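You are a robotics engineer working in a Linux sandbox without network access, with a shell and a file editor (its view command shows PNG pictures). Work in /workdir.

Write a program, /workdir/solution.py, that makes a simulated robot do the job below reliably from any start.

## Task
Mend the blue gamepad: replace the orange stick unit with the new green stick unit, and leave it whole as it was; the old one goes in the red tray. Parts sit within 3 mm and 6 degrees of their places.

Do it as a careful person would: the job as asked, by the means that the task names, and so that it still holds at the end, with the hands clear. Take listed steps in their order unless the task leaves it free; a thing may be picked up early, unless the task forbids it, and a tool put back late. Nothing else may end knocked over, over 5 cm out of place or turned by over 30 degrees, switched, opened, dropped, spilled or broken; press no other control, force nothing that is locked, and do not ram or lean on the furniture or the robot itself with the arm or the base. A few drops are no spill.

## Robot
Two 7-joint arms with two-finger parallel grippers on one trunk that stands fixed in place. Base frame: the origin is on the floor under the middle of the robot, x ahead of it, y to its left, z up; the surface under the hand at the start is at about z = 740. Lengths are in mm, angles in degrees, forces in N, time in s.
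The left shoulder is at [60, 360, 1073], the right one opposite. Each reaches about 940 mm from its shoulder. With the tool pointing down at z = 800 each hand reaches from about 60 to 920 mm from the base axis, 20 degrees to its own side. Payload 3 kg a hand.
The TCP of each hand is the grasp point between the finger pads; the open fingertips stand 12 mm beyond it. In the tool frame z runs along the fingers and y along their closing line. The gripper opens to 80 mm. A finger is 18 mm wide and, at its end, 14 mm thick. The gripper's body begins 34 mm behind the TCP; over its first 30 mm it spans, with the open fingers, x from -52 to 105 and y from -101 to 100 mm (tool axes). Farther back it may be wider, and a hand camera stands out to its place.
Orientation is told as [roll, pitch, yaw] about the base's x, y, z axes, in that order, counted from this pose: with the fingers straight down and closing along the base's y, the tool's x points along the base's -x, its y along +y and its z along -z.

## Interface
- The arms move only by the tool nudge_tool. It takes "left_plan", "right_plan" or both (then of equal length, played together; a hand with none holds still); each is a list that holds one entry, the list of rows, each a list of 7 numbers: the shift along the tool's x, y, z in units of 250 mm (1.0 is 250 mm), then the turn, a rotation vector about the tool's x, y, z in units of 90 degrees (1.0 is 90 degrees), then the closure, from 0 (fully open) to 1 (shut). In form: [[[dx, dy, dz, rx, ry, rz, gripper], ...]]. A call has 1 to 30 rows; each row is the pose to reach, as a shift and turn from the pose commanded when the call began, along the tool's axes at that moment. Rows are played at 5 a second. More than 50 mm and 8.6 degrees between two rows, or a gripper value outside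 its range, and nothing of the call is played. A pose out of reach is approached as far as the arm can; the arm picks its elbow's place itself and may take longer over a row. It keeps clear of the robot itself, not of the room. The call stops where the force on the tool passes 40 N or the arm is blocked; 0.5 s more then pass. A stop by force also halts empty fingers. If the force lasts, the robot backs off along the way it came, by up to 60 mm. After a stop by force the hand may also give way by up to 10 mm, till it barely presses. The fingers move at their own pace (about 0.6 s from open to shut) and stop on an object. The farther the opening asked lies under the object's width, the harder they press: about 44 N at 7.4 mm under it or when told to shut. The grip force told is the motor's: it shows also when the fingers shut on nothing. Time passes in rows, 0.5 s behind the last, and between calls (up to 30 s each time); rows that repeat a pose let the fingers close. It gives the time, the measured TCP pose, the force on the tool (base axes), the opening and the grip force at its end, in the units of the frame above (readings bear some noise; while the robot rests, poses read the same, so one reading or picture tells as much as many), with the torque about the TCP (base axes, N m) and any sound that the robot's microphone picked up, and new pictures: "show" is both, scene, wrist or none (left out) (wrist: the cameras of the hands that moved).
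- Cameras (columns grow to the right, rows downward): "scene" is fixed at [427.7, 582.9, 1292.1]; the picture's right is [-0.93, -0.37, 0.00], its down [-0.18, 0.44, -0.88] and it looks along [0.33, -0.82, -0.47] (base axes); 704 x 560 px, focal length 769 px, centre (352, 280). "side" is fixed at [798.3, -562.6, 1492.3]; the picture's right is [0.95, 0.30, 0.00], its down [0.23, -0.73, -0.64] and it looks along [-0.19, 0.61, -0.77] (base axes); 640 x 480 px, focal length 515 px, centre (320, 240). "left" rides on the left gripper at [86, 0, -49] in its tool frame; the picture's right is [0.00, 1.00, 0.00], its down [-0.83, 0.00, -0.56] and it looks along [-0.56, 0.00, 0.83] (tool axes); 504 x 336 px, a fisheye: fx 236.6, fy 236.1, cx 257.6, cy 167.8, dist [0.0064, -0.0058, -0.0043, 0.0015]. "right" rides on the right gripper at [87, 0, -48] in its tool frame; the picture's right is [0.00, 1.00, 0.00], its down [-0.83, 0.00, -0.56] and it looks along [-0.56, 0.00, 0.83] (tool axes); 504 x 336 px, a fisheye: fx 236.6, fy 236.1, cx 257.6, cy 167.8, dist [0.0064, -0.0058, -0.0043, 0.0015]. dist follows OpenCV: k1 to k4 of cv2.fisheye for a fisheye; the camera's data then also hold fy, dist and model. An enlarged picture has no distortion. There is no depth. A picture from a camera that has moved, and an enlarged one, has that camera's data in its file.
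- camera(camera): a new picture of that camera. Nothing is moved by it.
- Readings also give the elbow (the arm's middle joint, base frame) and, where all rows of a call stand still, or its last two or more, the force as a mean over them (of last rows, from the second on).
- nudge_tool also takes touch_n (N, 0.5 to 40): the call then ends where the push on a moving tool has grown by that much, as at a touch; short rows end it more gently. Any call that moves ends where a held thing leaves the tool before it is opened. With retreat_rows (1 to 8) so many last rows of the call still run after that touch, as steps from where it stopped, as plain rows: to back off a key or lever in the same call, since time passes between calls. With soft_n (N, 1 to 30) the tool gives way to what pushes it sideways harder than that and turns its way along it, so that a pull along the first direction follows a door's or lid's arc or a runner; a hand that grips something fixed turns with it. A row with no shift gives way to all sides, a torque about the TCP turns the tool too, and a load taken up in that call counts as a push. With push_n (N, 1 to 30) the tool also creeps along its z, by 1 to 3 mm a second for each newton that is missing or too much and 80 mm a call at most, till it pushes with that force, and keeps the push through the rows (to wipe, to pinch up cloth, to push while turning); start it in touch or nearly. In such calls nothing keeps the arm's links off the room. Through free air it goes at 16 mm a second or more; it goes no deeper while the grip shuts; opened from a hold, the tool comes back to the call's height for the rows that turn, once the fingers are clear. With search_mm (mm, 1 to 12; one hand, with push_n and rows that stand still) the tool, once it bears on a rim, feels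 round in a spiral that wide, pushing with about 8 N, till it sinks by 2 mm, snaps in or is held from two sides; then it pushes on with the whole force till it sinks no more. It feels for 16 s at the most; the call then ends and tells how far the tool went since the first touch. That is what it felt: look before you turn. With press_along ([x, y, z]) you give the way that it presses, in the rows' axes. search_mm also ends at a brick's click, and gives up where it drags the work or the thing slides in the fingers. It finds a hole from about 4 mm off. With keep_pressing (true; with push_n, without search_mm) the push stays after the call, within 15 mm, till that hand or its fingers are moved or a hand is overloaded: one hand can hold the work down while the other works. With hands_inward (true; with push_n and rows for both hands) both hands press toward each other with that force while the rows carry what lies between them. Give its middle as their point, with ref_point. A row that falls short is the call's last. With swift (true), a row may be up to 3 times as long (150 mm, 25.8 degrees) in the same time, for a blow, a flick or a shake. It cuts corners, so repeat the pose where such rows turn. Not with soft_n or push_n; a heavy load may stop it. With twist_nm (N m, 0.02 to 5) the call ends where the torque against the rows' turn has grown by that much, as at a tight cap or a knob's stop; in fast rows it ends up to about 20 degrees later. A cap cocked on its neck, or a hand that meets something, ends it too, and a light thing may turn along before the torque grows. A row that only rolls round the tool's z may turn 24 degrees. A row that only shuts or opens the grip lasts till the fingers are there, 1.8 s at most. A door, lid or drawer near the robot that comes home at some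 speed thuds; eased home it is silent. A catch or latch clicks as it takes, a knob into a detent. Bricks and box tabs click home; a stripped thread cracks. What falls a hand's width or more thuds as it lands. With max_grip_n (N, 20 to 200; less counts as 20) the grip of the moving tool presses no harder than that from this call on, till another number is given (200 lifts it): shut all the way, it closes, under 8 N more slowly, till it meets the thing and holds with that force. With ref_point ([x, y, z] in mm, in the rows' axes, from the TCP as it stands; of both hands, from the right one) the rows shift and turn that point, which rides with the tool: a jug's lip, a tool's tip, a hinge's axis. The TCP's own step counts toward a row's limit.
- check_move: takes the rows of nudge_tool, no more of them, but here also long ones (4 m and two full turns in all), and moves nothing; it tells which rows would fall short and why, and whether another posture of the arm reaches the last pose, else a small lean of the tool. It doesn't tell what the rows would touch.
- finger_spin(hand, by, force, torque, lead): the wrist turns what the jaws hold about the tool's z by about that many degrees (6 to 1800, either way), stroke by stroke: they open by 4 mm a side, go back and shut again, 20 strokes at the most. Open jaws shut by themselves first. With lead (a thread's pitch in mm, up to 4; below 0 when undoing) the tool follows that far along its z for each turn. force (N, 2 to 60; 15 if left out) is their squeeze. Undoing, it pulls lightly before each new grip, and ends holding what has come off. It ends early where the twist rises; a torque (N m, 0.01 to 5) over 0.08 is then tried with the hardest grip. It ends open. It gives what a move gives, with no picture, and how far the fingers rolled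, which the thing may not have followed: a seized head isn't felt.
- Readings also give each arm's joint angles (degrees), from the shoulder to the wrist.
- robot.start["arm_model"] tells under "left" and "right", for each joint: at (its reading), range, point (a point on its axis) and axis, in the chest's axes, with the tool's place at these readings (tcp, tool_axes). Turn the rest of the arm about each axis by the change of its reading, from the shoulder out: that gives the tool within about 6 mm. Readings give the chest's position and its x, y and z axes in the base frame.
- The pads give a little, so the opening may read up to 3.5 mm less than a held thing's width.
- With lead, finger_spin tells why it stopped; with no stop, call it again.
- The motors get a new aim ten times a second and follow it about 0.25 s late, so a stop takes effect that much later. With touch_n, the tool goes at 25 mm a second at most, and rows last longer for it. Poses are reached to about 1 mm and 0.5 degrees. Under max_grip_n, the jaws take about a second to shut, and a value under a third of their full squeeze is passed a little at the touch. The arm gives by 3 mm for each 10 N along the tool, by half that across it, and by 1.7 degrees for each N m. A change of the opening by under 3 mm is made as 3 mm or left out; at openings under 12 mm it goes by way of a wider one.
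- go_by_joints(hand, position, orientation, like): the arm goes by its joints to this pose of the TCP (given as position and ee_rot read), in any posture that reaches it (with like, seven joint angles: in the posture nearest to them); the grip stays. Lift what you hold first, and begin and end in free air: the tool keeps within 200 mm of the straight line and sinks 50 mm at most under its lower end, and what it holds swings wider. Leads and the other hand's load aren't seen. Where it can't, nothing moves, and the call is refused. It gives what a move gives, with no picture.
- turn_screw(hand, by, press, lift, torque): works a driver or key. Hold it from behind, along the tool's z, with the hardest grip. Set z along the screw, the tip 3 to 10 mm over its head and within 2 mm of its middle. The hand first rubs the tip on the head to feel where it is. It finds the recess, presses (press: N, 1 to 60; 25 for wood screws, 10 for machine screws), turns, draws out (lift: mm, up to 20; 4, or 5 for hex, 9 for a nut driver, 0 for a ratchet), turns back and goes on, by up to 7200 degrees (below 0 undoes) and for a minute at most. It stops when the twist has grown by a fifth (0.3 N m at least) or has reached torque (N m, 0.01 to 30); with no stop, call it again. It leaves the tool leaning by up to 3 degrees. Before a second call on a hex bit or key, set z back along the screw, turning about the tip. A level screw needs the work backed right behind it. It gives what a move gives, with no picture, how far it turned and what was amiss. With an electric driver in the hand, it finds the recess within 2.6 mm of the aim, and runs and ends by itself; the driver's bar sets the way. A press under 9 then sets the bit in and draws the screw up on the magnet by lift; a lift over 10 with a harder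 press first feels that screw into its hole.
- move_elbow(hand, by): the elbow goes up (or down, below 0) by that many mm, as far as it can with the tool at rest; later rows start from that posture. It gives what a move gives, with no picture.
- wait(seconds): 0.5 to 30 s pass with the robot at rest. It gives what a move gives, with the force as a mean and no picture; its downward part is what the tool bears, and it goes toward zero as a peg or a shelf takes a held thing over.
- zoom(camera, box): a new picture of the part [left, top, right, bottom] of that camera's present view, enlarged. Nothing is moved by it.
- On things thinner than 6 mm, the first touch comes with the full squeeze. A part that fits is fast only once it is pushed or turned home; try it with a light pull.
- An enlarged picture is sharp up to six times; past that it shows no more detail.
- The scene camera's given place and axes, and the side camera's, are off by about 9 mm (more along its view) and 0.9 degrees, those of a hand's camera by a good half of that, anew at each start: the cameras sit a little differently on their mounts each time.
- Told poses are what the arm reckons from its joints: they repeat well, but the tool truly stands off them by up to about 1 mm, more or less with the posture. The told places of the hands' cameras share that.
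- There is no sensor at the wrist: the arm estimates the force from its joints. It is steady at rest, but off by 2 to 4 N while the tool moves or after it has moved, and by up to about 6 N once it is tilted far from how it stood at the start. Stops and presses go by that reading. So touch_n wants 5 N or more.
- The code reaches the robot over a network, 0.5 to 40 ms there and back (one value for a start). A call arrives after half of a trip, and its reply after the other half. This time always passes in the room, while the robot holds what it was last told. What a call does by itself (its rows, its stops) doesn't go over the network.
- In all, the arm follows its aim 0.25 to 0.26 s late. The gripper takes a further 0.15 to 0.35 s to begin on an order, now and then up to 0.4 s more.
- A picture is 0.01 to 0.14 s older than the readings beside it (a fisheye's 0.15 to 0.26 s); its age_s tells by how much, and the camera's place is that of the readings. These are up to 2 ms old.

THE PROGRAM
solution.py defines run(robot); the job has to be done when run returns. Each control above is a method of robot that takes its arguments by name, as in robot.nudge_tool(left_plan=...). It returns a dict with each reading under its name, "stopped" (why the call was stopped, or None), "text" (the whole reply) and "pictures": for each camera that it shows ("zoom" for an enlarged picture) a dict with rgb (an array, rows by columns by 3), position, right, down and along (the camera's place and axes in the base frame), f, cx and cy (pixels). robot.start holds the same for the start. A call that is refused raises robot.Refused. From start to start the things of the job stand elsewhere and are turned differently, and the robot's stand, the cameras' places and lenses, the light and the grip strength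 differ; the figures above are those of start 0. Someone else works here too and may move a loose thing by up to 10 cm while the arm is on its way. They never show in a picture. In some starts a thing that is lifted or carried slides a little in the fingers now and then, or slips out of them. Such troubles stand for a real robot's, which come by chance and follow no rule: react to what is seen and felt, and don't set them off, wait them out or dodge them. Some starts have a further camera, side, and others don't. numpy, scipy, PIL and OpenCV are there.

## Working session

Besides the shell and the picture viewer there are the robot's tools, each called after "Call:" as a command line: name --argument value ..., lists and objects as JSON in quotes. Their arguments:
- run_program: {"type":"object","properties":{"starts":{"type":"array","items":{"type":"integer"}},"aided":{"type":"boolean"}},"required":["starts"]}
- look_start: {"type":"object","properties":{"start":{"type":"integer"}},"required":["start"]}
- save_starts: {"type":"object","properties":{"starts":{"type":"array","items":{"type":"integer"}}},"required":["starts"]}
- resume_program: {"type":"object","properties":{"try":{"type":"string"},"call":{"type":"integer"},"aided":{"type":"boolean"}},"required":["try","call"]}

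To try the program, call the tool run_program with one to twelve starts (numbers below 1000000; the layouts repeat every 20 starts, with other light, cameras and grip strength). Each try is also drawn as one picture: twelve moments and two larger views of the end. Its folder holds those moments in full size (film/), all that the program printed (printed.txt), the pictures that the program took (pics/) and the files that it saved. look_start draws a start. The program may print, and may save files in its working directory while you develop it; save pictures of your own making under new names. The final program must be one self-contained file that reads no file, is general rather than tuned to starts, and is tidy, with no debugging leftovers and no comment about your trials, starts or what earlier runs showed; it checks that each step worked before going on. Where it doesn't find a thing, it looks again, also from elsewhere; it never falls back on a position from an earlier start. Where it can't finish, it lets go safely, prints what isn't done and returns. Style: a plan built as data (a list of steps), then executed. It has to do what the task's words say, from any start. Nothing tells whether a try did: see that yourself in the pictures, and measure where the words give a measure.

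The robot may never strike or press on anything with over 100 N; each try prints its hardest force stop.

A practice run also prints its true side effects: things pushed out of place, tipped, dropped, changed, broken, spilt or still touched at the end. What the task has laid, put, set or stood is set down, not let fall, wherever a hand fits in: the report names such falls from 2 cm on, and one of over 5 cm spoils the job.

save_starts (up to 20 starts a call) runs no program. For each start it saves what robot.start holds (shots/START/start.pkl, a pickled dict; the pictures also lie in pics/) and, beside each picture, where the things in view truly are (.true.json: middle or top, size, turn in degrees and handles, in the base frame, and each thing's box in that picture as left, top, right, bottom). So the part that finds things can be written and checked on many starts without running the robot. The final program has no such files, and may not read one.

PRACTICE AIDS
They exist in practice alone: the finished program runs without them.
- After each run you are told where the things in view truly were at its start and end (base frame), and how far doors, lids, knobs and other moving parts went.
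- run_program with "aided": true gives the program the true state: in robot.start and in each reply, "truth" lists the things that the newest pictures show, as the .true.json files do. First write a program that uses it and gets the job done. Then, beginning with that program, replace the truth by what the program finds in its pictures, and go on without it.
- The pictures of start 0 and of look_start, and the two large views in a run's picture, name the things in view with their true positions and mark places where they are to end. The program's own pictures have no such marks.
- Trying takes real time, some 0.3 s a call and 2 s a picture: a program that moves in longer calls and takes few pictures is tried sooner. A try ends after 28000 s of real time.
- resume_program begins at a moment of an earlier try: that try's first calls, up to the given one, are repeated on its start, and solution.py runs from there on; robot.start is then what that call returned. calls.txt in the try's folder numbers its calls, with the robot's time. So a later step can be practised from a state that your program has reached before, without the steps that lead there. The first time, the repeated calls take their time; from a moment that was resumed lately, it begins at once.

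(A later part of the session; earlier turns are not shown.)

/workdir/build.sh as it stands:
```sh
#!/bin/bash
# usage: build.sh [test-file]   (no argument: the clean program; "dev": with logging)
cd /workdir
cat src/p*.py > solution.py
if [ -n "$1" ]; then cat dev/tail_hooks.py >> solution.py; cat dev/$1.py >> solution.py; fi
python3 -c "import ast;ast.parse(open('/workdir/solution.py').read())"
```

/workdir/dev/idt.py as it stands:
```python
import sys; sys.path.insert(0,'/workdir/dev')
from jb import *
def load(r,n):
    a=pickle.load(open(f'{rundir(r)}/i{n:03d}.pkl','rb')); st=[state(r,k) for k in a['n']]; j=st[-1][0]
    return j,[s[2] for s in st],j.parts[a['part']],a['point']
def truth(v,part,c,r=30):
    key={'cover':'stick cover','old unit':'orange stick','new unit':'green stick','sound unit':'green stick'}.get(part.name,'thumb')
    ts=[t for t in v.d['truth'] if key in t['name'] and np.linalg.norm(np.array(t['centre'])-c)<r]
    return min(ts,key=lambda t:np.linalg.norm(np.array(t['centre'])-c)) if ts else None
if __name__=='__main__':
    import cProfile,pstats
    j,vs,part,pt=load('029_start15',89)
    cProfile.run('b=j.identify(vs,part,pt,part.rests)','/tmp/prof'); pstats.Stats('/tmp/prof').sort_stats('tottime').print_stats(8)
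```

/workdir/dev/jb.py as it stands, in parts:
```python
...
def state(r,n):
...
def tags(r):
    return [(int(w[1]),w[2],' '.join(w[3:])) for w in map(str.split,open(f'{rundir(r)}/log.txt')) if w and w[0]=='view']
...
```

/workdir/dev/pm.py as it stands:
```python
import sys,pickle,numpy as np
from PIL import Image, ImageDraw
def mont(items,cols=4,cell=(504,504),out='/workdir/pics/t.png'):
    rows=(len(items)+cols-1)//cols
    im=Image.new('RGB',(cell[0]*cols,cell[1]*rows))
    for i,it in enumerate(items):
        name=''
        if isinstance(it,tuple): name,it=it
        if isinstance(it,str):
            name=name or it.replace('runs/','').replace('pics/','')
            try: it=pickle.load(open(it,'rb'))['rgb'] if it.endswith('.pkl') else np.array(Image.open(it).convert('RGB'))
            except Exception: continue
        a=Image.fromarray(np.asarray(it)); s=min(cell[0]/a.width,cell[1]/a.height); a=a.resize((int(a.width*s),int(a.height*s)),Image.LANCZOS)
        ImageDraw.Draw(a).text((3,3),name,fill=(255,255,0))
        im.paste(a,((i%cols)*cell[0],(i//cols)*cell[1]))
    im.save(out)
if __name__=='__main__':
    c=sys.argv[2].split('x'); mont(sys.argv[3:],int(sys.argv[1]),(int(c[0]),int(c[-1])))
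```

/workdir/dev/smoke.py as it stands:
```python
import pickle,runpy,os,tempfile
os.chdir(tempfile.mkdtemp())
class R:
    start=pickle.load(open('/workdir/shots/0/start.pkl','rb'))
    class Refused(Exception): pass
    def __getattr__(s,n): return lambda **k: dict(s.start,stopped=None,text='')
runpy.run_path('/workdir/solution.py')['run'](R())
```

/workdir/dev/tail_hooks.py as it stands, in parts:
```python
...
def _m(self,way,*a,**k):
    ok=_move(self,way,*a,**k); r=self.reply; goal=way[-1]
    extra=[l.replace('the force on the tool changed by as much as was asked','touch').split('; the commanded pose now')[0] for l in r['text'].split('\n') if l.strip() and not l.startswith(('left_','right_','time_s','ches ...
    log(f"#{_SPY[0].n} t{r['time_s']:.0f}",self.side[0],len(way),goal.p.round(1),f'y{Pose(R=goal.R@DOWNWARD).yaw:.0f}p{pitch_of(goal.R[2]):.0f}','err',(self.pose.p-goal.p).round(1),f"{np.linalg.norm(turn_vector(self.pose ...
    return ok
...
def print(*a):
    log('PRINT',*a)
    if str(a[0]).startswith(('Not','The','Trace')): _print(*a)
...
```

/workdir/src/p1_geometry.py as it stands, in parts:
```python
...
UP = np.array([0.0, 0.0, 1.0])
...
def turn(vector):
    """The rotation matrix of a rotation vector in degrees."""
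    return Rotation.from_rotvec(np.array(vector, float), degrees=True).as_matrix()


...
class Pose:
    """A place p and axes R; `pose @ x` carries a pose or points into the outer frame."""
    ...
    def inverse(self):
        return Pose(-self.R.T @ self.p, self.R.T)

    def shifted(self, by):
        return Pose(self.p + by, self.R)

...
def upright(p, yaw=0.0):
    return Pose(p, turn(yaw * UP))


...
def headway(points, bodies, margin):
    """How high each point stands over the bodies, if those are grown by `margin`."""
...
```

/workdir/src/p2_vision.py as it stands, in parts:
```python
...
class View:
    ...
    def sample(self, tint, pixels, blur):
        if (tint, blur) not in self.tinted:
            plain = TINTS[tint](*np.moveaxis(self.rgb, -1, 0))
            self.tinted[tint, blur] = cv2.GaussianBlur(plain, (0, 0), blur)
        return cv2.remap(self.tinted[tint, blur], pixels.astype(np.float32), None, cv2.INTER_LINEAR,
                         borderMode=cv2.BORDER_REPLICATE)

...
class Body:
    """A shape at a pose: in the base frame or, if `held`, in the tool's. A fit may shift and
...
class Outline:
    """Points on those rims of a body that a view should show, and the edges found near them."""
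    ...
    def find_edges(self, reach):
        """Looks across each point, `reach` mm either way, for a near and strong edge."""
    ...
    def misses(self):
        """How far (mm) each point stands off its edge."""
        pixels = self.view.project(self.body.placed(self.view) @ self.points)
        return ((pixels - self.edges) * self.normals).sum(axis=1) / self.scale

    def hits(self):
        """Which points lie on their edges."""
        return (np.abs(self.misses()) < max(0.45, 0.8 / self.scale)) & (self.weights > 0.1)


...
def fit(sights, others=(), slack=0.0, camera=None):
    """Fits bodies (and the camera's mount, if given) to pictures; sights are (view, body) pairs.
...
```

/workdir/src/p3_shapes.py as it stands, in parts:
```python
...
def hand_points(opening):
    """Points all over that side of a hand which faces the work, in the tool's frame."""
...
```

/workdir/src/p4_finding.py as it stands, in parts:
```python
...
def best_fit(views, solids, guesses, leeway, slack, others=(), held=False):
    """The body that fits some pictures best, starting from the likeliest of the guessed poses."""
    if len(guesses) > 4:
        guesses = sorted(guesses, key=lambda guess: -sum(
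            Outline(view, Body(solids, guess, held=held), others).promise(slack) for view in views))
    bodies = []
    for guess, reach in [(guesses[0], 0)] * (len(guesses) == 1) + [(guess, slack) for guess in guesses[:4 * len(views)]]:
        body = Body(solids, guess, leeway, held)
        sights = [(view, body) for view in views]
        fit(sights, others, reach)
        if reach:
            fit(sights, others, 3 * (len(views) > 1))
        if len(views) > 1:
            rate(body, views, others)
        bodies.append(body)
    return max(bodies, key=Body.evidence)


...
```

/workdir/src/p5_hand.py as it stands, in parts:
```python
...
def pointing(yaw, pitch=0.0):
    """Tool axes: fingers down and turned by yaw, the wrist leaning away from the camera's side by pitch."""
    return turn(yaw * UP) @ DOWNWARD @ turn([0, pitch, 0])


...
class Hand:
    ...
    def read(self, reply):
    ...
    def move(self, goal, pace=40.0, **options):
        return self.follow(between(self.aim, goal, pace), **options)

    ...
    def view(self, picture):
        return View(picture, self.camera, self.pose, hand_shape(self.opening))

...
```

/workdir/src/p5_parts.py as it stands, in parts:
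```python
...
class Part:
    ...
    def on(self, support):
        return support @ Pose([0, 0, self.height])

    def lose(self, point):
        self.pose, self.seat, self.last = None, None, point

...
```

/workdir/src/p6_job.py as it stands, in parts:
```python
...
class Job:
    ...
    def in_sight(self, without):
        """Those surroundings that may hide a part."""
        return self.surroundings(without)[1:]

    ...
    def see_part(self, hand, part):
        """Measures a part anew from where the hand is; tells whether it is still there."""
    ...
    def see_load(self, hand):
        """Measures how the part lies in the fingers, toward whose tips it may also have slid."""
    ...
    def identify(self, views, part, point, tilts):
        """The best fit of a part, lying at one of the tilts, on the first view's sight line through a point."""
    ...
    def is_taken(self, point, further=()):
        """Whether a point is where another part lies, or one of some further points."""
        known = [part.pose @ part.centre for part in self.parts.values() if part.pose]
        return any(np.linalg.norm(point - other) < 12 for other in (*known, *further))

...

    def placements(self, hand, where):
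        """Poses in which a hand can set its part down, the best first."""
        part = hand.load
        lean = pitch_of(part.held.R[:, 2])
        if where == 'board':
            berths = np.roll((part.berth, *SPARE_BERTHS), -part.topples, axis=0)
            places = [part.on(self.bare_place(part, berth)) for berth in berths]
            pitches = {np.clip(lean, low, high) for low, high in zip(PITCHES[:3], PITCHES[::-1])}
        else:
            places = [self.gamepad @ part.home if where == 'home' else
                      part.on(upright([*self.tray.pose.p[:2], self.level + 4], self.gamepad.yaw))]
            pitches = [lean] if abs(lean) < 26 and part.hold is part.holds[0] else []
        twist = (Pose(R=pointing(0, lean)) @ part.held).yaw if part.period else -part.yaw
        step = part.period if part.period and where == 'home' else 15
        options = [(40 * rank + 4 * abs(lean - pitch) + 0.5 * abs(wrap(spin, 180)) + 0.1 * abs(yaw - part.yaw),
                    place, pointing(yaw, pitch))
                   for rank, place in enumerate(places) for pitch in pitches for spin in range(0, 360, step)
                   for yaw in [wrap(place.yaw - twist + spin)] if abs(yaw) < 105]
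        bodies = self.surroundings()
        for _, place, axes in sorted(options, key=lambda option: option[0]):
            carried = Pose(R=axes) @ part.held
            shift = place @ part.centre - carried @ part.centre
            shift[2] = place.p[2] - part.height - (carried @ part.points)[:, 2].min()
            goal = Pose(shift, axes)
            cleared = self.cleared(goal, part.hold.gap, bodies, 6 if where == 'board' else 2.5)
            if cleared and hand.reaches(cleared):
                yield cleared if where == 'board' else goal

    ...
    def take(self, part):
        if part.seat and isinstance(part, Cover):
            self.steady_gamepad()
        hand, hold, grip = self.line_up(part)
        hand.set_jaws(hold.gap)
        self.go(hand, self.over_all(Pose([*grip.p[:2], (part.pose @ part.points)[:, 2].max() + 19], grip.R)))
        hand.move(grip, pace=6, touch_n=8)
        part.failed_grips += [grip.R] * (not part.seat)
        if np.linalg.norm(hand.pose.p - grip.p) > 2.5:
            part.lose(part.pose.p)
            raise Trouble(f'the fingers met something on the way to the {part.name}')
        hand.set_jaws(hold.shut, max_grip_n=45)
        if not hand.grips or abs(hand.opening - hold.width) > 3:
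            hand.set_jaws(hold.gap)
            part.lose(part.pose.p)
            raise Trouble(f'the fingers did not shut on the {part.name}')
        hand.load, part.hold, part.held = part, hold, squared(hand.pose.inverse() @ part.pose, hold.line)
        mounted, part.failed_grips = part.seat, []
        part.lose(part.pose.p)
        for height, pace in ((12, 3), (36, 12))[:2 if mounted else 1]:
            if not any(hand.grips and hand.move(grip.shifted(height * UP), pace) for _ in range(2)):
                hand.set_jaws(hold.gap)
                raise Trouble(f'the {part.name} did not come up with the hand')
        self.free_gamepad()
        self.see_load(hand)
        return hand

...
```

```bash
cd /workdir; sed -n 253,330p runs/040_start13/log.txt | cut -c1-170 | grep -v "^#"
```

```text
@@@@@ laid right thumb grip [-52.  37.   0.] black[594,-34,754]y-170t180
===== right thumb grip board
  view 60 right lookouts<search
  view 61 right candidates:right_thumb_grip<search
     ident 0.48/64 [534.7 -48.6 755.7] y176 t80 green[545,-49,761]y-88t0 0.7s
  view 62 right candidates:right_thumb_grip<search
     ident 0.84/92 [619.5 -31.8 793.5] y1 t91 black[626,-32,787]y-90t0 orange[626,-32,772]y-90t0 0.8s
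  view 63 right candidates:right_thumb_grip<search
     ident 0.57/90 [634.6   4.5 781.2] y-127 t74  0.8s
  view 64 right candidates:right_thumb_grip<search
     ident 0.00/25 [ 669.2 -243.8  754.8] y-39 t179  0.7s
  view 65 right candidates:right_thumb_grip<search
     ident 0.56/59 [ 702.4 -320.3  757.6] y-140 t91  1.0s
  view 66 right candidates:right_thumb_grip<search
     ident 0.00/21 [581.2   9.7 755.8] y162 t177  0.6s
  view 67 right candidates:right_thumb_grip<search
     ident 0.82/79 [595.2 -33.  752.2] y-174 t65 black[594,-34,754]y-170t180 0.6s
  view 68 right candidates:right_thumb_grip<search
     ident 0.00/23 [580.6  10.  756.5] y34 t175  0.6s
  view 69 right candidates:right_thumb_grip<search
     ident 0.00/18 [611.3 -84.9 757.1] y-91 t176  0.6s
  view 70 right candidates:right_thumb_grip<search
     ident 0.00/29 [578.3  22.2 754.6] y-121 t66  0.5s
  view 71 right candidates:right_thumb_grip<search
     ident 0.00/25 [596.7 -97.6 757. ] y-161 t172  0.8s
  view 72 right candidates:right_thumb_grip<search
     ident 0.00/19 [638.3  27.  755.5] y-122 t61  0.8s
  view 73 right candidates:right_thumb_grip<search
     ident 0.49/89 [635.1   4.6 780.9] y-128 t75  0.7s
  view 74 right examine:right_thumb_grip<search
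  view 75 right examine:right_thumb_grip<search
     ident 0.61/164 [594.1 -34.  753.1] y-121 t178 black[594,-34,754]y-170t180 2.6s
     ident 0.60/164 [594.1 -34.  753.1] y-122 t178 black[594,-34,754]y-170t180 2.3s
     ident 0.60/163 [594.2 -34.1 753.1] y178 t178 black[594,-34,754]y-170t180 5.3s
  view 76 right examine:right_thumb_grip<search
  view 77 right examine:right_thumb_grip<search
     ident 0.00/75 [645.    6.1 767.8] y2 t7  2.2s
  view 78 right examine:right_thumb_grip<search
  view 79 right examine:right_thumb_grip<search
     ident 0.52/144 [ 723.1 -307.4  762. ] y167 t67  2.4s
     ident 0.53/147 [ 725.3 -304.5  760.6] y-171 t64  2.3s
     ident 0.60/124 [ 726.9 -301.4  760.9] y66 t161  5.2s
  view 80 right lookouts<search
  view 81 right candidates:right_thumb_grip<search
     ident 0.53/78 [542.6 -43.4 760.4] y179 t71 green[545,-49,761]y-88t0 0.4s
  view 82 right candidates:right_thumb_grip<search
     ident 0.81/77 [620.3 -31.9 799. ] y-176 t67 black[626,-32,787]y-90t0 0.9s
  view 83 right candidates:right_thumb_grip<search
     ident 0.50/90 [632.8   4.3 784.1] y-107 t67  1.2s
  view 84 right candidates:right_thumb_grip<search
     ident 0.38/96 [ 645.2 -230.8  777.2] y0 t2  0.7s
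  view 85 right candidates:right_thumb_grip<search
     ident 0.44/89 [590.2 -29.  753.7] y-98 t50 black[594,-34,754]y-170t180 0.4s
  view 86 right candidates:right_thumb_grip<search
     ident 0.78/92 [593.4 -33.3 755.4] y50 t176 black[594,-34,754]y-170t180 0.9s
  view 87 right candidates:right_thumb_grip<search
     ident 0.00/43 [571.3  16.5 756.2] y138 t67  0.7s
  view 88 right candidates:right_thumb_grip<search
     ident 0.00/17 [611.8 -84.  757. ] y-48 t176  0.8s
  view 89 right candidates:right_thumb_grip<search
     ident 0.00/41 [575.9  24.3 754.3] y-97 t78  0.6s
  view 90 right candidates:right_thumb_grip<search
     ident 0.00/28 [597.6 -96.9 757. ] y-173 t178  0.6s
  view 91 right candidates:right_thumb_grip<search
     ident 0.00/30 [627.7  28.  755.3] y80 t67  0.5s
  view 92 right candidates:right_thumb_grip<search
     ident 0.47/70 [647.4   7.1 777.9] y-113 t168  0.9s
  view 93 right examine:right_thumb_grip<search
```

```bash
cd /workdir; sed -n 253,440p runs/040_start13/log.txt | cut -c1-170 | grep -v "^#" | grep -A4 "examine" | grep ident | awk '{print}' | grep -v "/[0-9][0-9] "; echo; for d in runs/03[89]_* runs/040_*; do grep -v "^#" $d/log.txt | awk '/examine/{e=1;next} /view/{e=0} e&&/ident/{print}' | awk -F'[ /]+' '$3>0.5 && $3<=0.72' | cut -c1-130; done | head -80
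```

```text
     ident 0.61/164 [594.1 -34.  753.1] y-121 t178 black[594,-34,754]y-170t180 2.6s
     ident 0.60/164 [594.1 -34.  753.1] y-122 t178 black[594,-34,754]y-170t180 2.3s
     ident 0.60/163 [594.2 -34.1 753.1] y178 t178 black[594,-34,754]y-170t180 5.3s
     ident 0.52/144 [ 723.1 -307.4  762. ] y167 t67  2.4s
     ident 0.53/147 [ 725.3 -304.5  760.6] y-171 t64  2.3s
     ident 0.60/124 [ 726.9 -301.4  760.9] y66 t161  5.2s
     ident 0.55/134 [625.5 -32.1 790.2] y-33 t173 black[626,-32,787]y-90t0 orange[626,-32,772]y-90t0 1.9s
     ident 0.53/135 [624.9 -32.  790.9] y-41 t163 black[626,-32,787]y-90t0 orange[626,-32,772]y-90t0 1.8s
     ident 0.47/139 [616.8 -29.7 792.6] y-17 t66 black[626,-32,787]y-90t0 orange[626,-32,772]y-90t0 3.0s
     ident 0.09/150 [668.4 190.9 750.7] y174 t175  2.5s
     ident 0.00/175 [611.8 219.2 748.1] y-2 t19  2.9s

     ident 0.56/107 [641.5 -45.6 776.7] y124 t177  1.7s
     ident 0.59/110 [641.4 -45.6 776.7] y118 t177  1.5s
     ident 0.58/109 [641.1 -44.5 776.4] y-5 t173  2.6s
     ident 0.51/162 [619.9 -54.4 793.1] y66 t97  1.6s
     ident 0.55/106 [641.2 -45.8 776.6] y66 t175  2.1s
     ident 0.57/109 [641.5 -45.6 776.7] y74 t177  2.1s
     ident 0.55/120 [ 680.1 -105.3  755.9] y134 t171 black[680,-108,755]y-155t64 1.7s
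     ident 0.56/108 [ 677.8 -102.3  752.2] y64 t62 black[680,-108,755]y-155t64 1.7s
     ident 0.59/120 [ 680.1 -105.4  755.9] y50 t171 black[680,-108,755]y-155t64 3.7s
     ident 0.60/131 [624.2 -81.4 790.4] y-14 t167 black[626,-83,787]y-91t0 orange[626,-83,772]y-91t0 1.9s
     ident 0.59/122 [625.1 -82.8 792.2] y179 t167 black[626,-83,787]y-91t0 orange[626,-83,772]y-91t0 1.8s
     ident 0.58/123 [625.  -82.7 792.6] y84 t166 black[626,-83,787]y-91t0 orange[626,-83,772]y-91t0 4.0s
     ident 0.61/114 [641.3 -45.5 776.8] y88 t177  1.4s
     ident 0.58/103 [641.6 -44.8 775.6] y-10 t169  3.1s
     ident 0.57/120 [ 680.2 -105.2  755.8] y141 t171 black[680,-108,755]y-155t64 1.6s
     ident 0.57/119 [ 680.2 -105.2  755.9] y141 t171 black[680,-108,755]y-155t64 1.3s
     ident 0.58/118 [ 680.2 -105.2  755.8] y87 t171 black[680,-108,755]y-155t64 3.0s
     ident 0.62/129 [624.9 -81.7 789.9] y-96 t173 black[626,-83,787]y-91t0 orange[626,-83,772]y-91t0 2.2s
     ident 0.56/140 [625.  -86.5 795.1] y117 t155 black[626,-83,787]y-91t0 orange[626,-83,772]y-91t0 3.5s
     ident 0.61/322 [687.2  62.8 764.9] y-172 t0 green[697,65,755]y99t90 10.2s
     ident 0.54/110 [641.6 -44.8 776.8] y32 t177  1.3s
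     ident 0.56/109 [641.4 -44.8 776.8] y39 t175  1.0s
     ident 0.51/160 [622.8 -51.8 790.8] y-86 t49  1.2s
     ident 0.58/133 [676.5 -94.4 756.5] y-3 t169 black[677,-95,755]y122t64 1.3s
     ident 0.58/131 [676.8 -95.  755.9] y-38 t169 black[677,-95,755]y122t64 1.2s
     ident 0.56/134 [676.4 -94.5 756.5] y-30 t167 black[677,-95,755]y122t64 2.3s
     ident 0.60/132 [680.6 -92.  750.5] y176 t64 black[677,-95,755]y122t64 1.2s
     ident 0.59/132 [680.5 -92.  750.5] y176 t63 black[677,-95,755]y122t64 1.3s
     ident 0.59/132 [680.5 -92.  750.5] y176 t63 black[677,-95,755]y122t64 2.1s
     ident 0.51/163 [ 596.5 -100.1  796.1] y119 t104  1.7s
     ident 0.52/161 [ 679.3 -353.5  761.4] y1 t6  1.3s
     ident 0.54/153 [ 680.2 -353.2  760.8] y-1 t7  0.9s
     ident 0.61/159 [ 683.7 -351.5  760. ] y-83 t153  1.8s
     ident 0.53/163 [621.1 -54.1 790.7] y58 t102  1.5s
     ident 0.55/160 [624.1 -49.7 790.9] y-90 t41  2.5s
     ident 0.63/130 [625.2 -81.  789.7] y-112 t171 black[626,-83,787]y-90t0 orange[626,-83,772]y-90t0 1.9s
     ident 0.67/121 [623.6 -82.9 790.8] y82 t147 black[626,-83,787]y-90t0 orange[626,-83,772]y-90t0 1.9s
     ident 0.69/121 [623.4 -84.  791.5] y46 t141 black[626,-83,787]y-90t0 orange[626,-83,772]y-90t0 2.4s
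     ident 0.56/133 [680.7 -92.2 750.9] y171 t63 black[677,-95,755]y122t64 1.7s
     ident 0.55/173 [680.4 -92.  751.8] y-4 t1 black[677,-95,755]y122t64 1.7s
     ident 0.59/136 [682.  -92.1 748.7] y-167 t62 black[677,-95,755]y122t64 2.2s
     ident 0.58/100 [641.3 -44.5 775.4] y-44 t164  3.1s
     ident 0.61/164 [594.1 -34.  753.1] y-121 t178 black[594,-34,754]y-170t180 2.6s
     ident 0.60/164 [594.1 -34.  753.1] y-122 t178 black[594,-34,754]y-170t180 2.3s
     ident 0.60/163 [594.2 -34.1 753.1] y178 t178 black[594,-34,754]y-170t180 5.3s
     ident 0.52/144 [ 723.1 -307.4  762. ] y167 t67  2.4s
     ident 0.53/147 [ 725.3 -304.5  760.6] y-171 t64  2.3s
     ident 0.60/124 [ 726.9 -301.4  760.9] y66 t161  5.2s
     ident 0.55/134 [625.5 -32.1 790.2] y-33 t173 black[626,-32,787]y-90t0 orange[626,-32,772]y-90t0 1.9s
     ident 0.53/135 [624.9 -32.  790.9] y-41 t163 black[626,-32,787]y-90t0 orange[626,-32,772]y-90t0 1.8s
```

```bash
cd /workdir; cat dev/idshow.py | head -60
```

```text
import sys; sys.path.insert(0,'/workdir/dev')
from idt import *
ims=[]
for a in sys.argv[3:]:
    if '=' in a: r=a.rstrip('='); continue
    j,vs,part,pt=load(r,int(a)); b=j.identify(vs,part,pt,part.rests)
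    if len(vs)==2 and b.match<0.85: b=max(b,j.identify(vs,part,pt,(20,42,66,114,138,160)),key=Body.evidence)
    for v in vs: ims.append((f'{a} {b.match:.2f} t{b.pose.tilt:.0f}',shown(v,b,j.in_sight(part),1,None,1.5)))
mont(ims,int(sys.argv[1]),(int(sys.argv[2]),)*2)
```

```bash
cd /workdir; python3 dev/idshow.py 2 520 040_start13= 74 2>&1 | tail -5; cat dev/idt.py | head -60
```

```text
import sys; sys.path.insert(0,'/workdir/dev')
from jb import *
def load(r,n):
    a=pickle.load(open(f'{rundir(r)}/i{n:03d}.pkl','rb')); st=[state(r,k) for k in a['n']]; j=st[-1][0]
    return j,[s[2] for s in st],j.parts[a['part']],a['point']
def truth(v,part,c,r=30):
    key={'cover':'stick cover','old unit':'orange stick','new unit':'green stick','sound unit':'green stick'}.get(part.name,'thumb')
    ts=[t for t in v.d['truth'] if key in t['name'] and np.linalg.norm(np.array(t['centre'])-c)<r]
    return min(ts,key=lambda t:np.linalg.norm(np.array(t['centre'])-c)) if ts else None
if __name__=='__main__':
    import cProfile,pstats
    j,vs,part,pt=load('029_start15',89)
    cProfile.run('b=j.identify(vs,part,pt,part.rests)','/tmp/prof'); pstats.Stats('/tmp/prof').sort_stats('tottime').print_stats(8)
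```

View /workdir/pics/t.png

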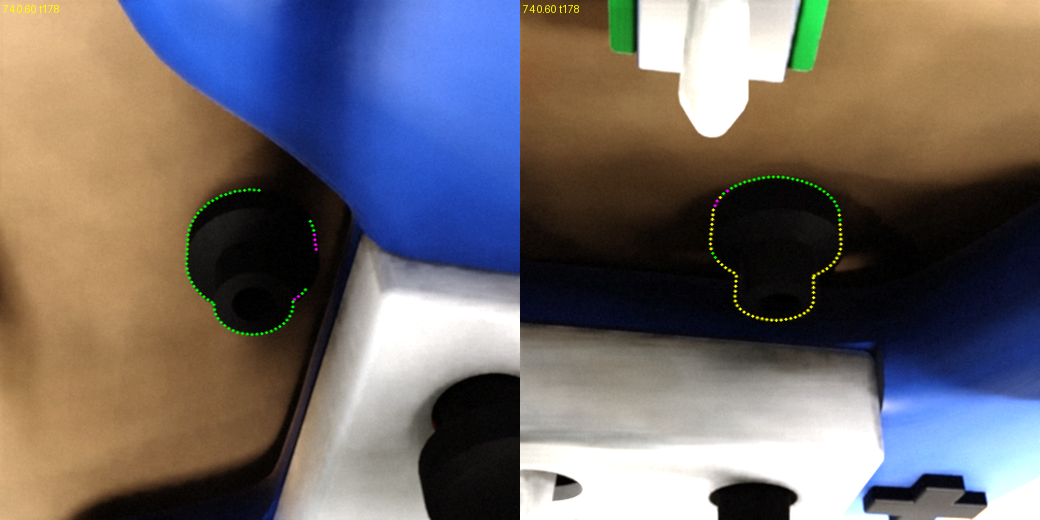

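```bash
cd /workdir; ls runs/*/i*.pkl | wc -l; cat > dev/blind.py <<'E'
import sys,glob; sys.path.insert(0,'/workdir/dev')
from idt import *
files=sorted(glob.glob('/workdir/runs/03[1-9]_*/i*.pkl')+glob.glob('/workdir/runs/04*/i*.pkl'))
part_=int(sys.argv[1]); k=0
for f in files:
    a=pickle.load(open(f,'rb'))
    if len(a['n'])!=2 or 'thumb' not in a['part']: continue
    k+=1
    if k%2!=part_: continue
    r=f.split('/')[-2]; n=a['n'][0]
    try: j,vs,part,pt=load(r,n)
    except Exception as e: continue
    b=j.identify(vs,part,pt,part.rests); c=b.pose@part.centre
    if b.match<0.35 or j.is_taken(c): continue
    t=truth(vs[-1],part,c,6) if vs[-1].d['truth'] else 'n/a'
    res=[]
    for v in vs:
        s=Body(b.solids,b.pose,(0.3,0.3,0.3,0,0,0)); fit([(v,s)],j.in_sight(part),2.5)
        o=Outline(v,s,j.in_sight(part)); o.find_edges(0.6); h=o.hits()
        if len(h)==0: res.append((0,0,0)); continue
        out=-v.sample('dark',(o.pixels+o.normals*o.scale*1.0)[:,None],1.0)[:,0]
        res.append((len(h),h.sum(),((~h)&(out<22)).sum()))
    print(r,n,f'{b.match:.2f}',f't{b.pose.tilt:.0f}',(j.gamepad.inverse()@c).round(0),'TRUE' if isinstance(t,dict) else t,[tuple(map(int,x)) for x in res],flush=True)
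E
(timeout 550 python3 dev/blind.py 0 > /tmp/b0.txt 2>&1 & timeout 550 python3 dev/blind.py 1 > /tmp/b1.txt 2>&1; wait); cat /tmp/b0.txt /tmp/b1.txt | sort -k3,3n | awk '$3<0.8'; cat /tmp/b0.txt /tmp/b1.txt | wc -l
```

```text
1665
036_start16 44 0.39 t18 [  37. -246.   20.] None [(65, 24, 0), (88, 35, 0)]
036_start16 156 0.41 t178 [14. 54. 31.] None [(58, 24, 0), (58, 24, 0)]
036_start16 142 0.43 t32 [-8. 43. 41.] None [(73, 36, 0), (88, 28, 6)]
036_start16 235 0.43 t88 [  50. -183.   30.] None [(73, 41, 0), (90, 33, 0)]
038_start12 116 0.43 t165 [ 6. 46. 41.] None [(95, 39, 10), (86, 37, 13)]
036_start16 140 0.44 t109 [  61. -174.   27.] None [(97, 65, 0), (91, 15, 0)]
036_start16 248 0.46 t177 [13. 54. 31.] None [(58, 29, 0), (59, 25, 0)]
039_start12 153 0.46 t85 [-33. -29.  28.] None [(85, 45, 10), (91, 36, 31)]
036_start16 222 0.47 t177 [13. 54. 31.] None [(59, 28, 0), (56, 26, 0)]
038_start12 51 0.48 t55 [-6. 45. 43.] None [(72, 38, 1), (88, 47, 6)]
039_start12 127 0.48 t90 [ 65. 260.  15.] None [(86, 27, 0), (92, 55, 0)]
039_start12 107 0.50 t68 [-5. 44. 44.] None [(68, 35, 0), (85, 43, 6)]
039_start8 93 0.51 t92 [ -22. -262.    9.] None [(92, 59, 0), (91, 36, 0)]
036_start16 54 0.54 t85 [-62. -25.  29.] None [(93, 51, 17), (85, 49, 12)]
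038_start12 81 0.54 t177 [13. 53. 30.] None [(57, 34, 0), (51, 27, 0)]
038_start12 49 0.55 t177 [13. 53. 30.] None [(57, 34, 0), (53, 26, 0)]
039_start12 41 0.55 t176 [13. 54. 30.] None [(55, 35, 0), (53, 24, 0)]
039_start12 90 0.56 t57 [  49. -257.   17.] None [(67, 37, 1), (92, 55, 4)]
040_start13 78 0.56 t166 [  98. -252.   14.] None [(49, 20, 0), (78, 51, 1)]
039_start12 63 0.59 t167 [ 9. 48. 29.] None [(50, 34, 0), (47, 23, 3)]
040_start13 74 0.60 t178 [-35.  16.   6.] TRUE [(71, 68, 3), (93, 31, 60)]
62
```

```bash
cd /workdir; rm -rf old/src_v6; cp -r src old/src_v6; python3 - <<'E'
import re
p='src/p2_vision.py'; s=open(p).read()
old='''        """Which points lie on their edges."""
        return (np.abs(self.misses()) < max(0.45, 0.8 / self.scale)) & (self.weights > 0.1)
'''
new='''        """1 for each point that lies on its edge, a half for one of a black rim in a black shadow."""
        hits = 1.0 * ((np.abs(self.misses()) < max(0.45, 0.8 / self.scale)) & (self.weights > 0.1))
        unsure = (hits == 0) & (self.tints == 'dark')
        if unsure.any():
            beyond = (self.pixels + self.normals * self.scale)[unsure, None]
            hits[unsure] = 0.5 * (self.view.sample('dark', beyond, 1.0)[:, 0] > -22)
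        return hits
'''
assert old in s; open(p,'w').write(s.replace(old,new))
p='src/p6_job.py'; s=open(p).read()
old='''    def placements(self, hand, where):
'''
new='''    def way_out(self, part, hand):
        """The level shift, if any, that frees a part on the board from under the gamepad's rounded edge."""
        points, bodies = part.pose @ part.points, self.in_sight(part)
        shifts = [np.zeros(3)]
        if points[:, 2].min() < self.level + 5:
            shifts += [turn(angle * UP) @ [8, 0, 0] for angle in range(0, 360, 30)]
        points = np.r_[points, hand.pose @ hand_points(hand.opening)]
        return min(shifts, key=lambda shift: sum((headway(points + shift, bodies, margin) < 0).sum()
                                                 for margin in (0, 1, 2)))

    def placements(self, hand, where):
'''
assert old in s; s=s.replace(old,new)
old='''        mounted, part.failed_grips = part.seat, []
        part.lose(part.pose.p)
        for height, pace in ((12, 3), (36, 12))[:2 if mounted else 1]:
            if not any(hand.grips and hand.move(grip.shifted(height * UP), pace) for _ in range(2)):
'''
new='''        aside, part.failed_grips = self.way_out(part, hand), []
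        stages = [(12, 3), (36, 12)] if part.seat else [(1, 3)] * int(aside.any()) + [(12, 3)]
        part.lose(part.pose.p)
        for height, pace in stages:
            if not any(hand.grips and hand.move(grip.shifted(aside + height * UP), pace) for _ in range(2)):
'''
assert old in s; s=s.replace(old,new)
open(p,'w').write(s)
E
sed -n 1,60p dev/jb.py; awk 'length>120' src/*.py
```

```text
import sys; sys.path.insert(0,'/workdir/dev')
import glob,pickle,json,time,re
for _f in sorted(glob.glob('/workdir/src/p*.py')): exec(compile(open(_f).read(),_f,'exec'))
from pm import mont
_src=open('/workdir/dev/core.py').read(); exec(_src[_src.index('def draw'):])
np.set_printoptions(suppress=True,precision=2,linewidth=200)
def rundir(r):
    return glob.glob(f'/workdir/runs/{int(r):03d}_*')[0] if '_' not in str(r) else f'/workdir/runs/{r}'
class _FR:
    def __init__(s): s.start=pickle.load(open('/workdir/shots/0/start.pkl','rb'))
_fr=_FR()
def state(r,n):
    d=pickle.load(open(f'{rundir(r)}/v{n:03d}.pkl','rb')); d['rgb']=cv2.imdecode(d['jpg'],-1)
    j=Job(_fr); P=lambda x:None if x is None else Pose(*x)
    j.gamepad=P(d['gamepad']); j.level=d['level']
    if d.get('board') is not None: j.board,j.tray=Patch(d['board']),Patch(d['tray'])
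    for k,p in d['parts'].items():
        q=j.parts[k]; q.pose,q.seat,q.held,q.home,q.last=P(p['pose']),P(p['seat']),P(p['held']),P(p.get('home')),p.get('last')
    h=getattr(j,d['side']); h.pose=h.aim=P(d['tool']); h.opening=d['opening']; h.camera.pose=P(d['mount']); h.camera.gains=d['gains']; h.load=j.parts.get(d['load'])
    v=h.view(d); v.d=d; v.n=n; return j,h,v
def tags(r):
    return [(int(w[1]),w[2],' '.join(w[3:])) for w in map(str.split,open(f'{rundir(r)}/log.txt')) if w and w[0]=='view']
def shown(v,b,others=(),k=1,crop=None,gain=1.):
    o=Outline(v,b,others); o.find_edges(.6); return draw(v,[o],k,crop,gain)
def raw(v,gain=1.): return np.clip(v.rgb*gain,0,255).astype(np.uint8)
def redo(r,n,k=1):
    j,h,v=state(r,n); tag=v.d['tag']; h.look=lambda *a:v; bodies=[]
    g=globals(); f0=g['fit']
    def f(s,others=(),*a,**kw):
        o=f0(s,others,*a,**kw); bodies.append((s[0][1],others)); return o
    g['fit']=f
    try:
        name=tag.split('<')[0].split(':'); part=j.parts.get(name[1].replace('_',' ')) if len(name)>1 else None
        if name[0]=='see_gamepad': j.see_gamepad(h)
        elif name[0]=='see_load': j.see_load(h)
        elif name[0]=='see_part': j.see_part(h,part)
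    except Trouble as t: print(t)
    finally: g['fit']=f0
    if not bodies: return (f'{r}/{n} {tag}',raw(v))
    b,o=max(bodies[1:] or bodies,key=lambda x:x[0].match)
    return (f'{r}/{n} {tag} {b.match:.2f}',shown(v,b,o,k))
if __name__=='__main__':
    cols=int(sys.argv[1]); size=int(sys.argv[2]); ims=[]
    for a in sys.argv[3:]:
        if '=' in a: r=a.rstrip('=')
        elif a.startswith('r'): ims.append((f'{r}/{a}',raw(state(r,int(a[1:]))[2])))
        else: ims.append(redo(r,int(a)))
    mont(ims,cols,(size,size))
    for guess, reach in [(guesses[0], 0)] * (len(guesses) == 1) + [(guess, slack) for guess in guesses[:4 * len(views)]]:
```

```bash
cd /workdir; python3 - <<'E'
p='src/p4_finding.py'; s=open(p).read()
old='''    bodies = []
    for guess, reach in [(guesses[0], 0)] * (len(guesses) == 1) + [(guess, slack) for guess in guesses[:4 * len(views)]]:
'''
new='''    bodies, starts = [], [(guess, slack) for guess in guesses[:4 * len(views)]]
    for guess, reach in [(guesses[0], 0)] * (len(guesses) == 1) + starts:
'''
assert old in s; open(p,'w').write(s.replace(old,new))
E
awk 'length>120' src/*.py
cat > dev/hitreg.py <<'E'
import sys,glob; sys.path.insert(0,'/workdir/dev')
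from jb import *
new=Outline.hits
def old(self): return (np.abs(self.misses()) < max(0.45, 0.8 / self.scale)) & (self.weights > 0.1)
tot=0; gains=[]
for d in sorted(glob.glob('/workdir/runs/'+sys.argv[1])):
    r=d.split('/')[-1]
    for n,side,tag in tags(r):
        name=tag.split('<')[0].split(':')
        if name[0] not in('see_load','see_part') or 'thumb' not in name[1]: continue
        out=[]
        for f in (old,new):
            Outline.hits=f; j,h,v=state(r,n); h.look=lambda *a:v; part=j.parts[name[1].replace('_',' ')]
            h.reply=dict(h.reply); h.reply[h.side+'_finger_force']=3
            if name[0]=='see_load': j.see_load(h); out.append((True,part.held.p))
            else: ok=j.see_part(h,part); out.append((ok,part.pose.p))
        tot+=1
        if out[0][0]!=out[1][0] or np.linalg.norm(out[0][1]-out[1][1])>0.3: print(r,n,tag,out)
print(tot)
E
(timeout 550 python3 dev/hitreg.py '037_*' > /tmp/b0.txt 2>&1 & timeout 550 python3 dev/hitreg.py '04*' > /tmp/b1.txt 2>&1; wait); cat /tmp/b0.txt /tmp/b1.txt | cut -c1-220
```

```text
037_start50 20 see_load:right_thumb_grip<take [(True, array([0.2 , 0.  , 0.54])), (True, array([0.2 , 0.01, 7.33]))]
037_start51 51 see_load:left_thumb_grip<take [(True, array([0.35, 0.  , 0.52])), (True, array([-0.62, -0.05,  0.47]))]
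037_start52 49 see_load:left_thumb_grip<take [(True, array([ 0.05,  0.  , -0.2 ])), (True, array([-0.95, -0.14, -0.35]))]
037_start54 57 see_part:left_thumb_grip<release [(np.False_, array([625.85,  66.34, 794.92])), (np.True_, array([626.19,  67.58, 794.93]))]
037_start55 52 see_load:left_thumb_grip<take [(True, array([ 0.28, -0.  ,  0.21])), (True, array([-0.52, -0.08,  0.14]))]
159
040_start18 47 see_part:right_thumb_grip<line_up [(np.True_, array([784.99, -82.09, 749.72])), (np.True_, array([781.49, -82.04, 749.71]))]
040_start18 49 see_load:right_thumb_grip<put [(True, array([-3.83, -0.05,  9.79])), (True, array([-3.83, -0.04, 16.01]))]
82
```

```bash
cd /workdir; grep -n -B12 -A22 "view 57 " runs/037_start54/log.txt | cut -c1-190; python3 dev/jb.py 2 520 037_start54= r56 57
```

```text
257-     fit 0.17/58 [634.2 -76.6 769.3] y-0.4 t0.3 held [ 0.3 -0.   5.3][-0. -0. 90.]  0.1s
258-#292 t337 r 11 [626.5  94.3 841.3] y90p-1 err [-0.1 -0.3  0.1] 0.2 F [1 1 1] E [ 300 -201 1228] o 18.0 g 4.5  
259-  view 55 right see_gamepad<put
260-     fit 0.97/616 [628.8  48.6 746.6] y-0.1 t0.0
261-#296 t340 r 4 [625.9  65.7 810.5] y90p-1 err [0.5 0.5 0.5] 0.3 F [0 1 0] E [ 305 -210 1227] o 18.0 g 4.6  
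262-  view 56 right see_load:left_thumb_grip<put
263-     fit 0.74/54 [626.4  66.9 811.3] y-0.5 t0.3 held [-0.6  0.  -0.3][ 1.  1. 90.]  0.1s
264-     fit 0.67/51 [626.4  66.9 810.9] y-0.5 t2.3 held [-0.6  0.   0.1][-1. -1. 90.]  0.1s
265-#300 t342 r 1 [625.9  65.7 807.6] y90p-2 err [-0.5 -0.   0.5] 0.4 F [0 1 1] E [ 306 -210 1226] o 18.0 g 4.5  
266-#301 t344 r 4 [625.9  65.7 793.1] y90p-2 err [0.3 0.8 2.7] 0.4 F [0 1 5] E [ 309 -207 1219] o 18.0 g 4.5 touch_n=7 
267-#302 t346 r 1 [626.   66.  795.2] y90p-2 err [0.2 0.4 0.7] 0.3 F [1 1 0] E [ 309 -207 1219] o 36.0 g 0.2  
268-#303 t347 r 2 [626.   66.1 819.4] y90p-2 err [-0.1 -0.3 -2.4] 0.2 F [1 0 0] E [ 304 -211 1231] o 36.0 g 0.1  
269:  view 57 right see_part:left_thumb_grip<release
270-     fit 0.57/68 [626.2  67.6 794.9] y-0.3 t0.0   0.1s
271-#306 t350 r 1 [626.   66.  817.6] y90p-2 err [-0.1 -0.3 -0.8] 0.4 F [2 0 0] E [ 305 -212 1231] o 18.0 g 0.0  
272-!!!!! the left thumb grip is not seen in its place
273-PRINT Hitch: the left thumb grip is not seen in its place
274-#309 t354 r 6 [626.   65.9 857.3] y90p-2 err [-0.1 -0.2 -0.4] 0.3 F [1 1 0] E [ 295 -219 1251] o 18.0 g 0.0  
275-===== left thumb grip home
276-#310 t355 r 1 [625.8  66.3 829.9] y90p0 err [-0.4 -0.2 -0.3] 0.3 F [0 1 1] E [ 300 -210 1236] o 18.0 g 0.1  
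277-#311 t357 r 1 [625.7  66.3 829.8] y90p0 err [-0.  -0.3 -0. ] 0.2 F [0 1 1] E [ 300 -210 1236] o 36.0 g 0.0  
278-  view 58 right see_part:left_thumb_grip<see_from_above
279-     fit 0.80/66 [626.3  67.2 795. ] y-0.1 t0.0   0.1s
280-#315 t359 r 1 [626.3  67.2 819.5] y90p0 err [-0.4  0.3  0. ] 0.3 F [0 1 0] E [ 303 -208 1229] o 36.0 g 0.1  
281-  view 59 right see_gamepad<line_up
282-     fit 0.93/639 [628.7  49.  747.1] y-0.1 t0.0
283-#319 t361 r 1 [625.7  66.7 814.9] y90p0 err [ 0.2 -0.6  0.1] 0.2 F [0 2 0] E [ 304 -208 1228] o 36.0 g 0.0  
284-#320 t363 r 4 [625.7  66.7 795.4] y90p0 err [-0.3 -0.7 -0.5] 0.2 F [0 1 1] E [ 309 -205 1216] o 36.0 g 0.0 touch_n=8 
285-#321 t365 r 1 [625.6  66.5 795.2] y90p-0 err [-0.1 -0.5 -0.2] 0.2 F [0 1 1] E [ 309 -205 1216] o 20.5 g 11.5 max_grip_n=45 
286-#322 t367 r 5 [625.7  66.7 807.4] y90p0 err [ 0.2  0.2 -0.4] 0.2 F [2 1 0] E [ 307 -207 1222] o 20.5 g 11.6  
287-#323 t368 r 3 [625.7  66.7 831.4] y90p0 err [ 0.2  0.6 -0.1] 0.2 F [ 0  1 -1] E [ 301 -211 1235] o 20.5 g 11.6  
288-  view 60 right see_load:left_thumb_grip<take
289-     fit 1.00/59 [626.   66.8 831.7] y-0.1 t4.2 held [ 0.5 -0.1 -0.5][-3. -3. 90.]  0.1s
290-     fit 0.95/59 [626.   67.9 831.3] y-0.1 t3.0 held [-0.6 -0.1 -0.1][-2. -2. 90.]  0.1s
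291-#328 t371 r 4 [625.7  95.  838.8] y90p4 err [-0.1  0.2 -0. ] 0.2 F [0 0 0] E [ 299 -190 1217] o 20.5 g 11.8  
```

View /workdir/pics/t.png

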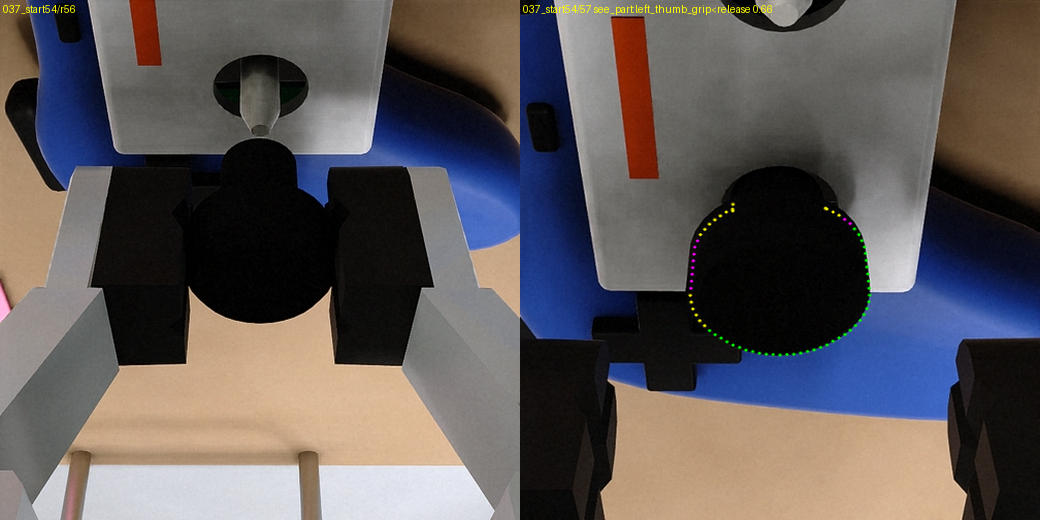

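```bash
cd /workdir; python3 - <<'E'
p='src/p2_vision.py'; s=open(p).read()
old='''        if unsure.any():
'''
new='''        if unsure.any() and not self.body.held:
'''
assert old in s; open(p,'w').write(s.replace(old,new))
E
(timeout 550 python3 dev/hitreg.py '037_*' > /tmp/b0.txt 2>&1 & timeout 550 python3 dev/hitreg.py '04*' > /tmp/b1.txt 2>&1; wait); cat /tmp/b0.txt /tmp/b1.txt | cut -c1-220
python3 - <<'E'
import sys; sys.path.insert(0,'/workdir/dev')
from jb import *
j,h,v=state('040_start18',47); p=j.parts['right thumb grip']
h.pose=Pose([782.9,-80.6,760],pointing(5)); h.opening=18.4
t=time.time(); print(j.way_out(p,h),time.time()-t)
p.pose=p.on(upright([781,-81,746.5])); print(j.way_out(p,h))
p.pose=p.on(upright([800,-81,746.5])); h.pose=h.pose.shifted([19,0,0]); print(j.way_out(p,h))
E
./build.sh none; python3 dev/smoke.py 2>&1 | tail -2
```

```text
037_start54 57 see_part:left_thumb_grip<release [(np.False_, array([625.85,  66.34, 794.92])), (np.True_, array([626.19,  67.58, 794.93]))]
159
040_start18 47 see_part:right_thumb_grip<line_up [(np.True_, array([784.99, -82.09, 749.72])), (np.True_, array([781.49, -82.04, 749.71]))]
82
[8. 0. 0.] 0.19004082679748535
[8. 0. 0.]
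[0. 0. 0.]
Not done: stand the green unit ready; take off the right thumb grip; take off the left thumb grip; take off the cover; find the orange unit; put the orange unit in the tray; fit the green unit; check the other unit; snap the cover on; put on the left thumb grip; put on the right thumb grip; check the left thumb grip; check the tray; take the hands away
```

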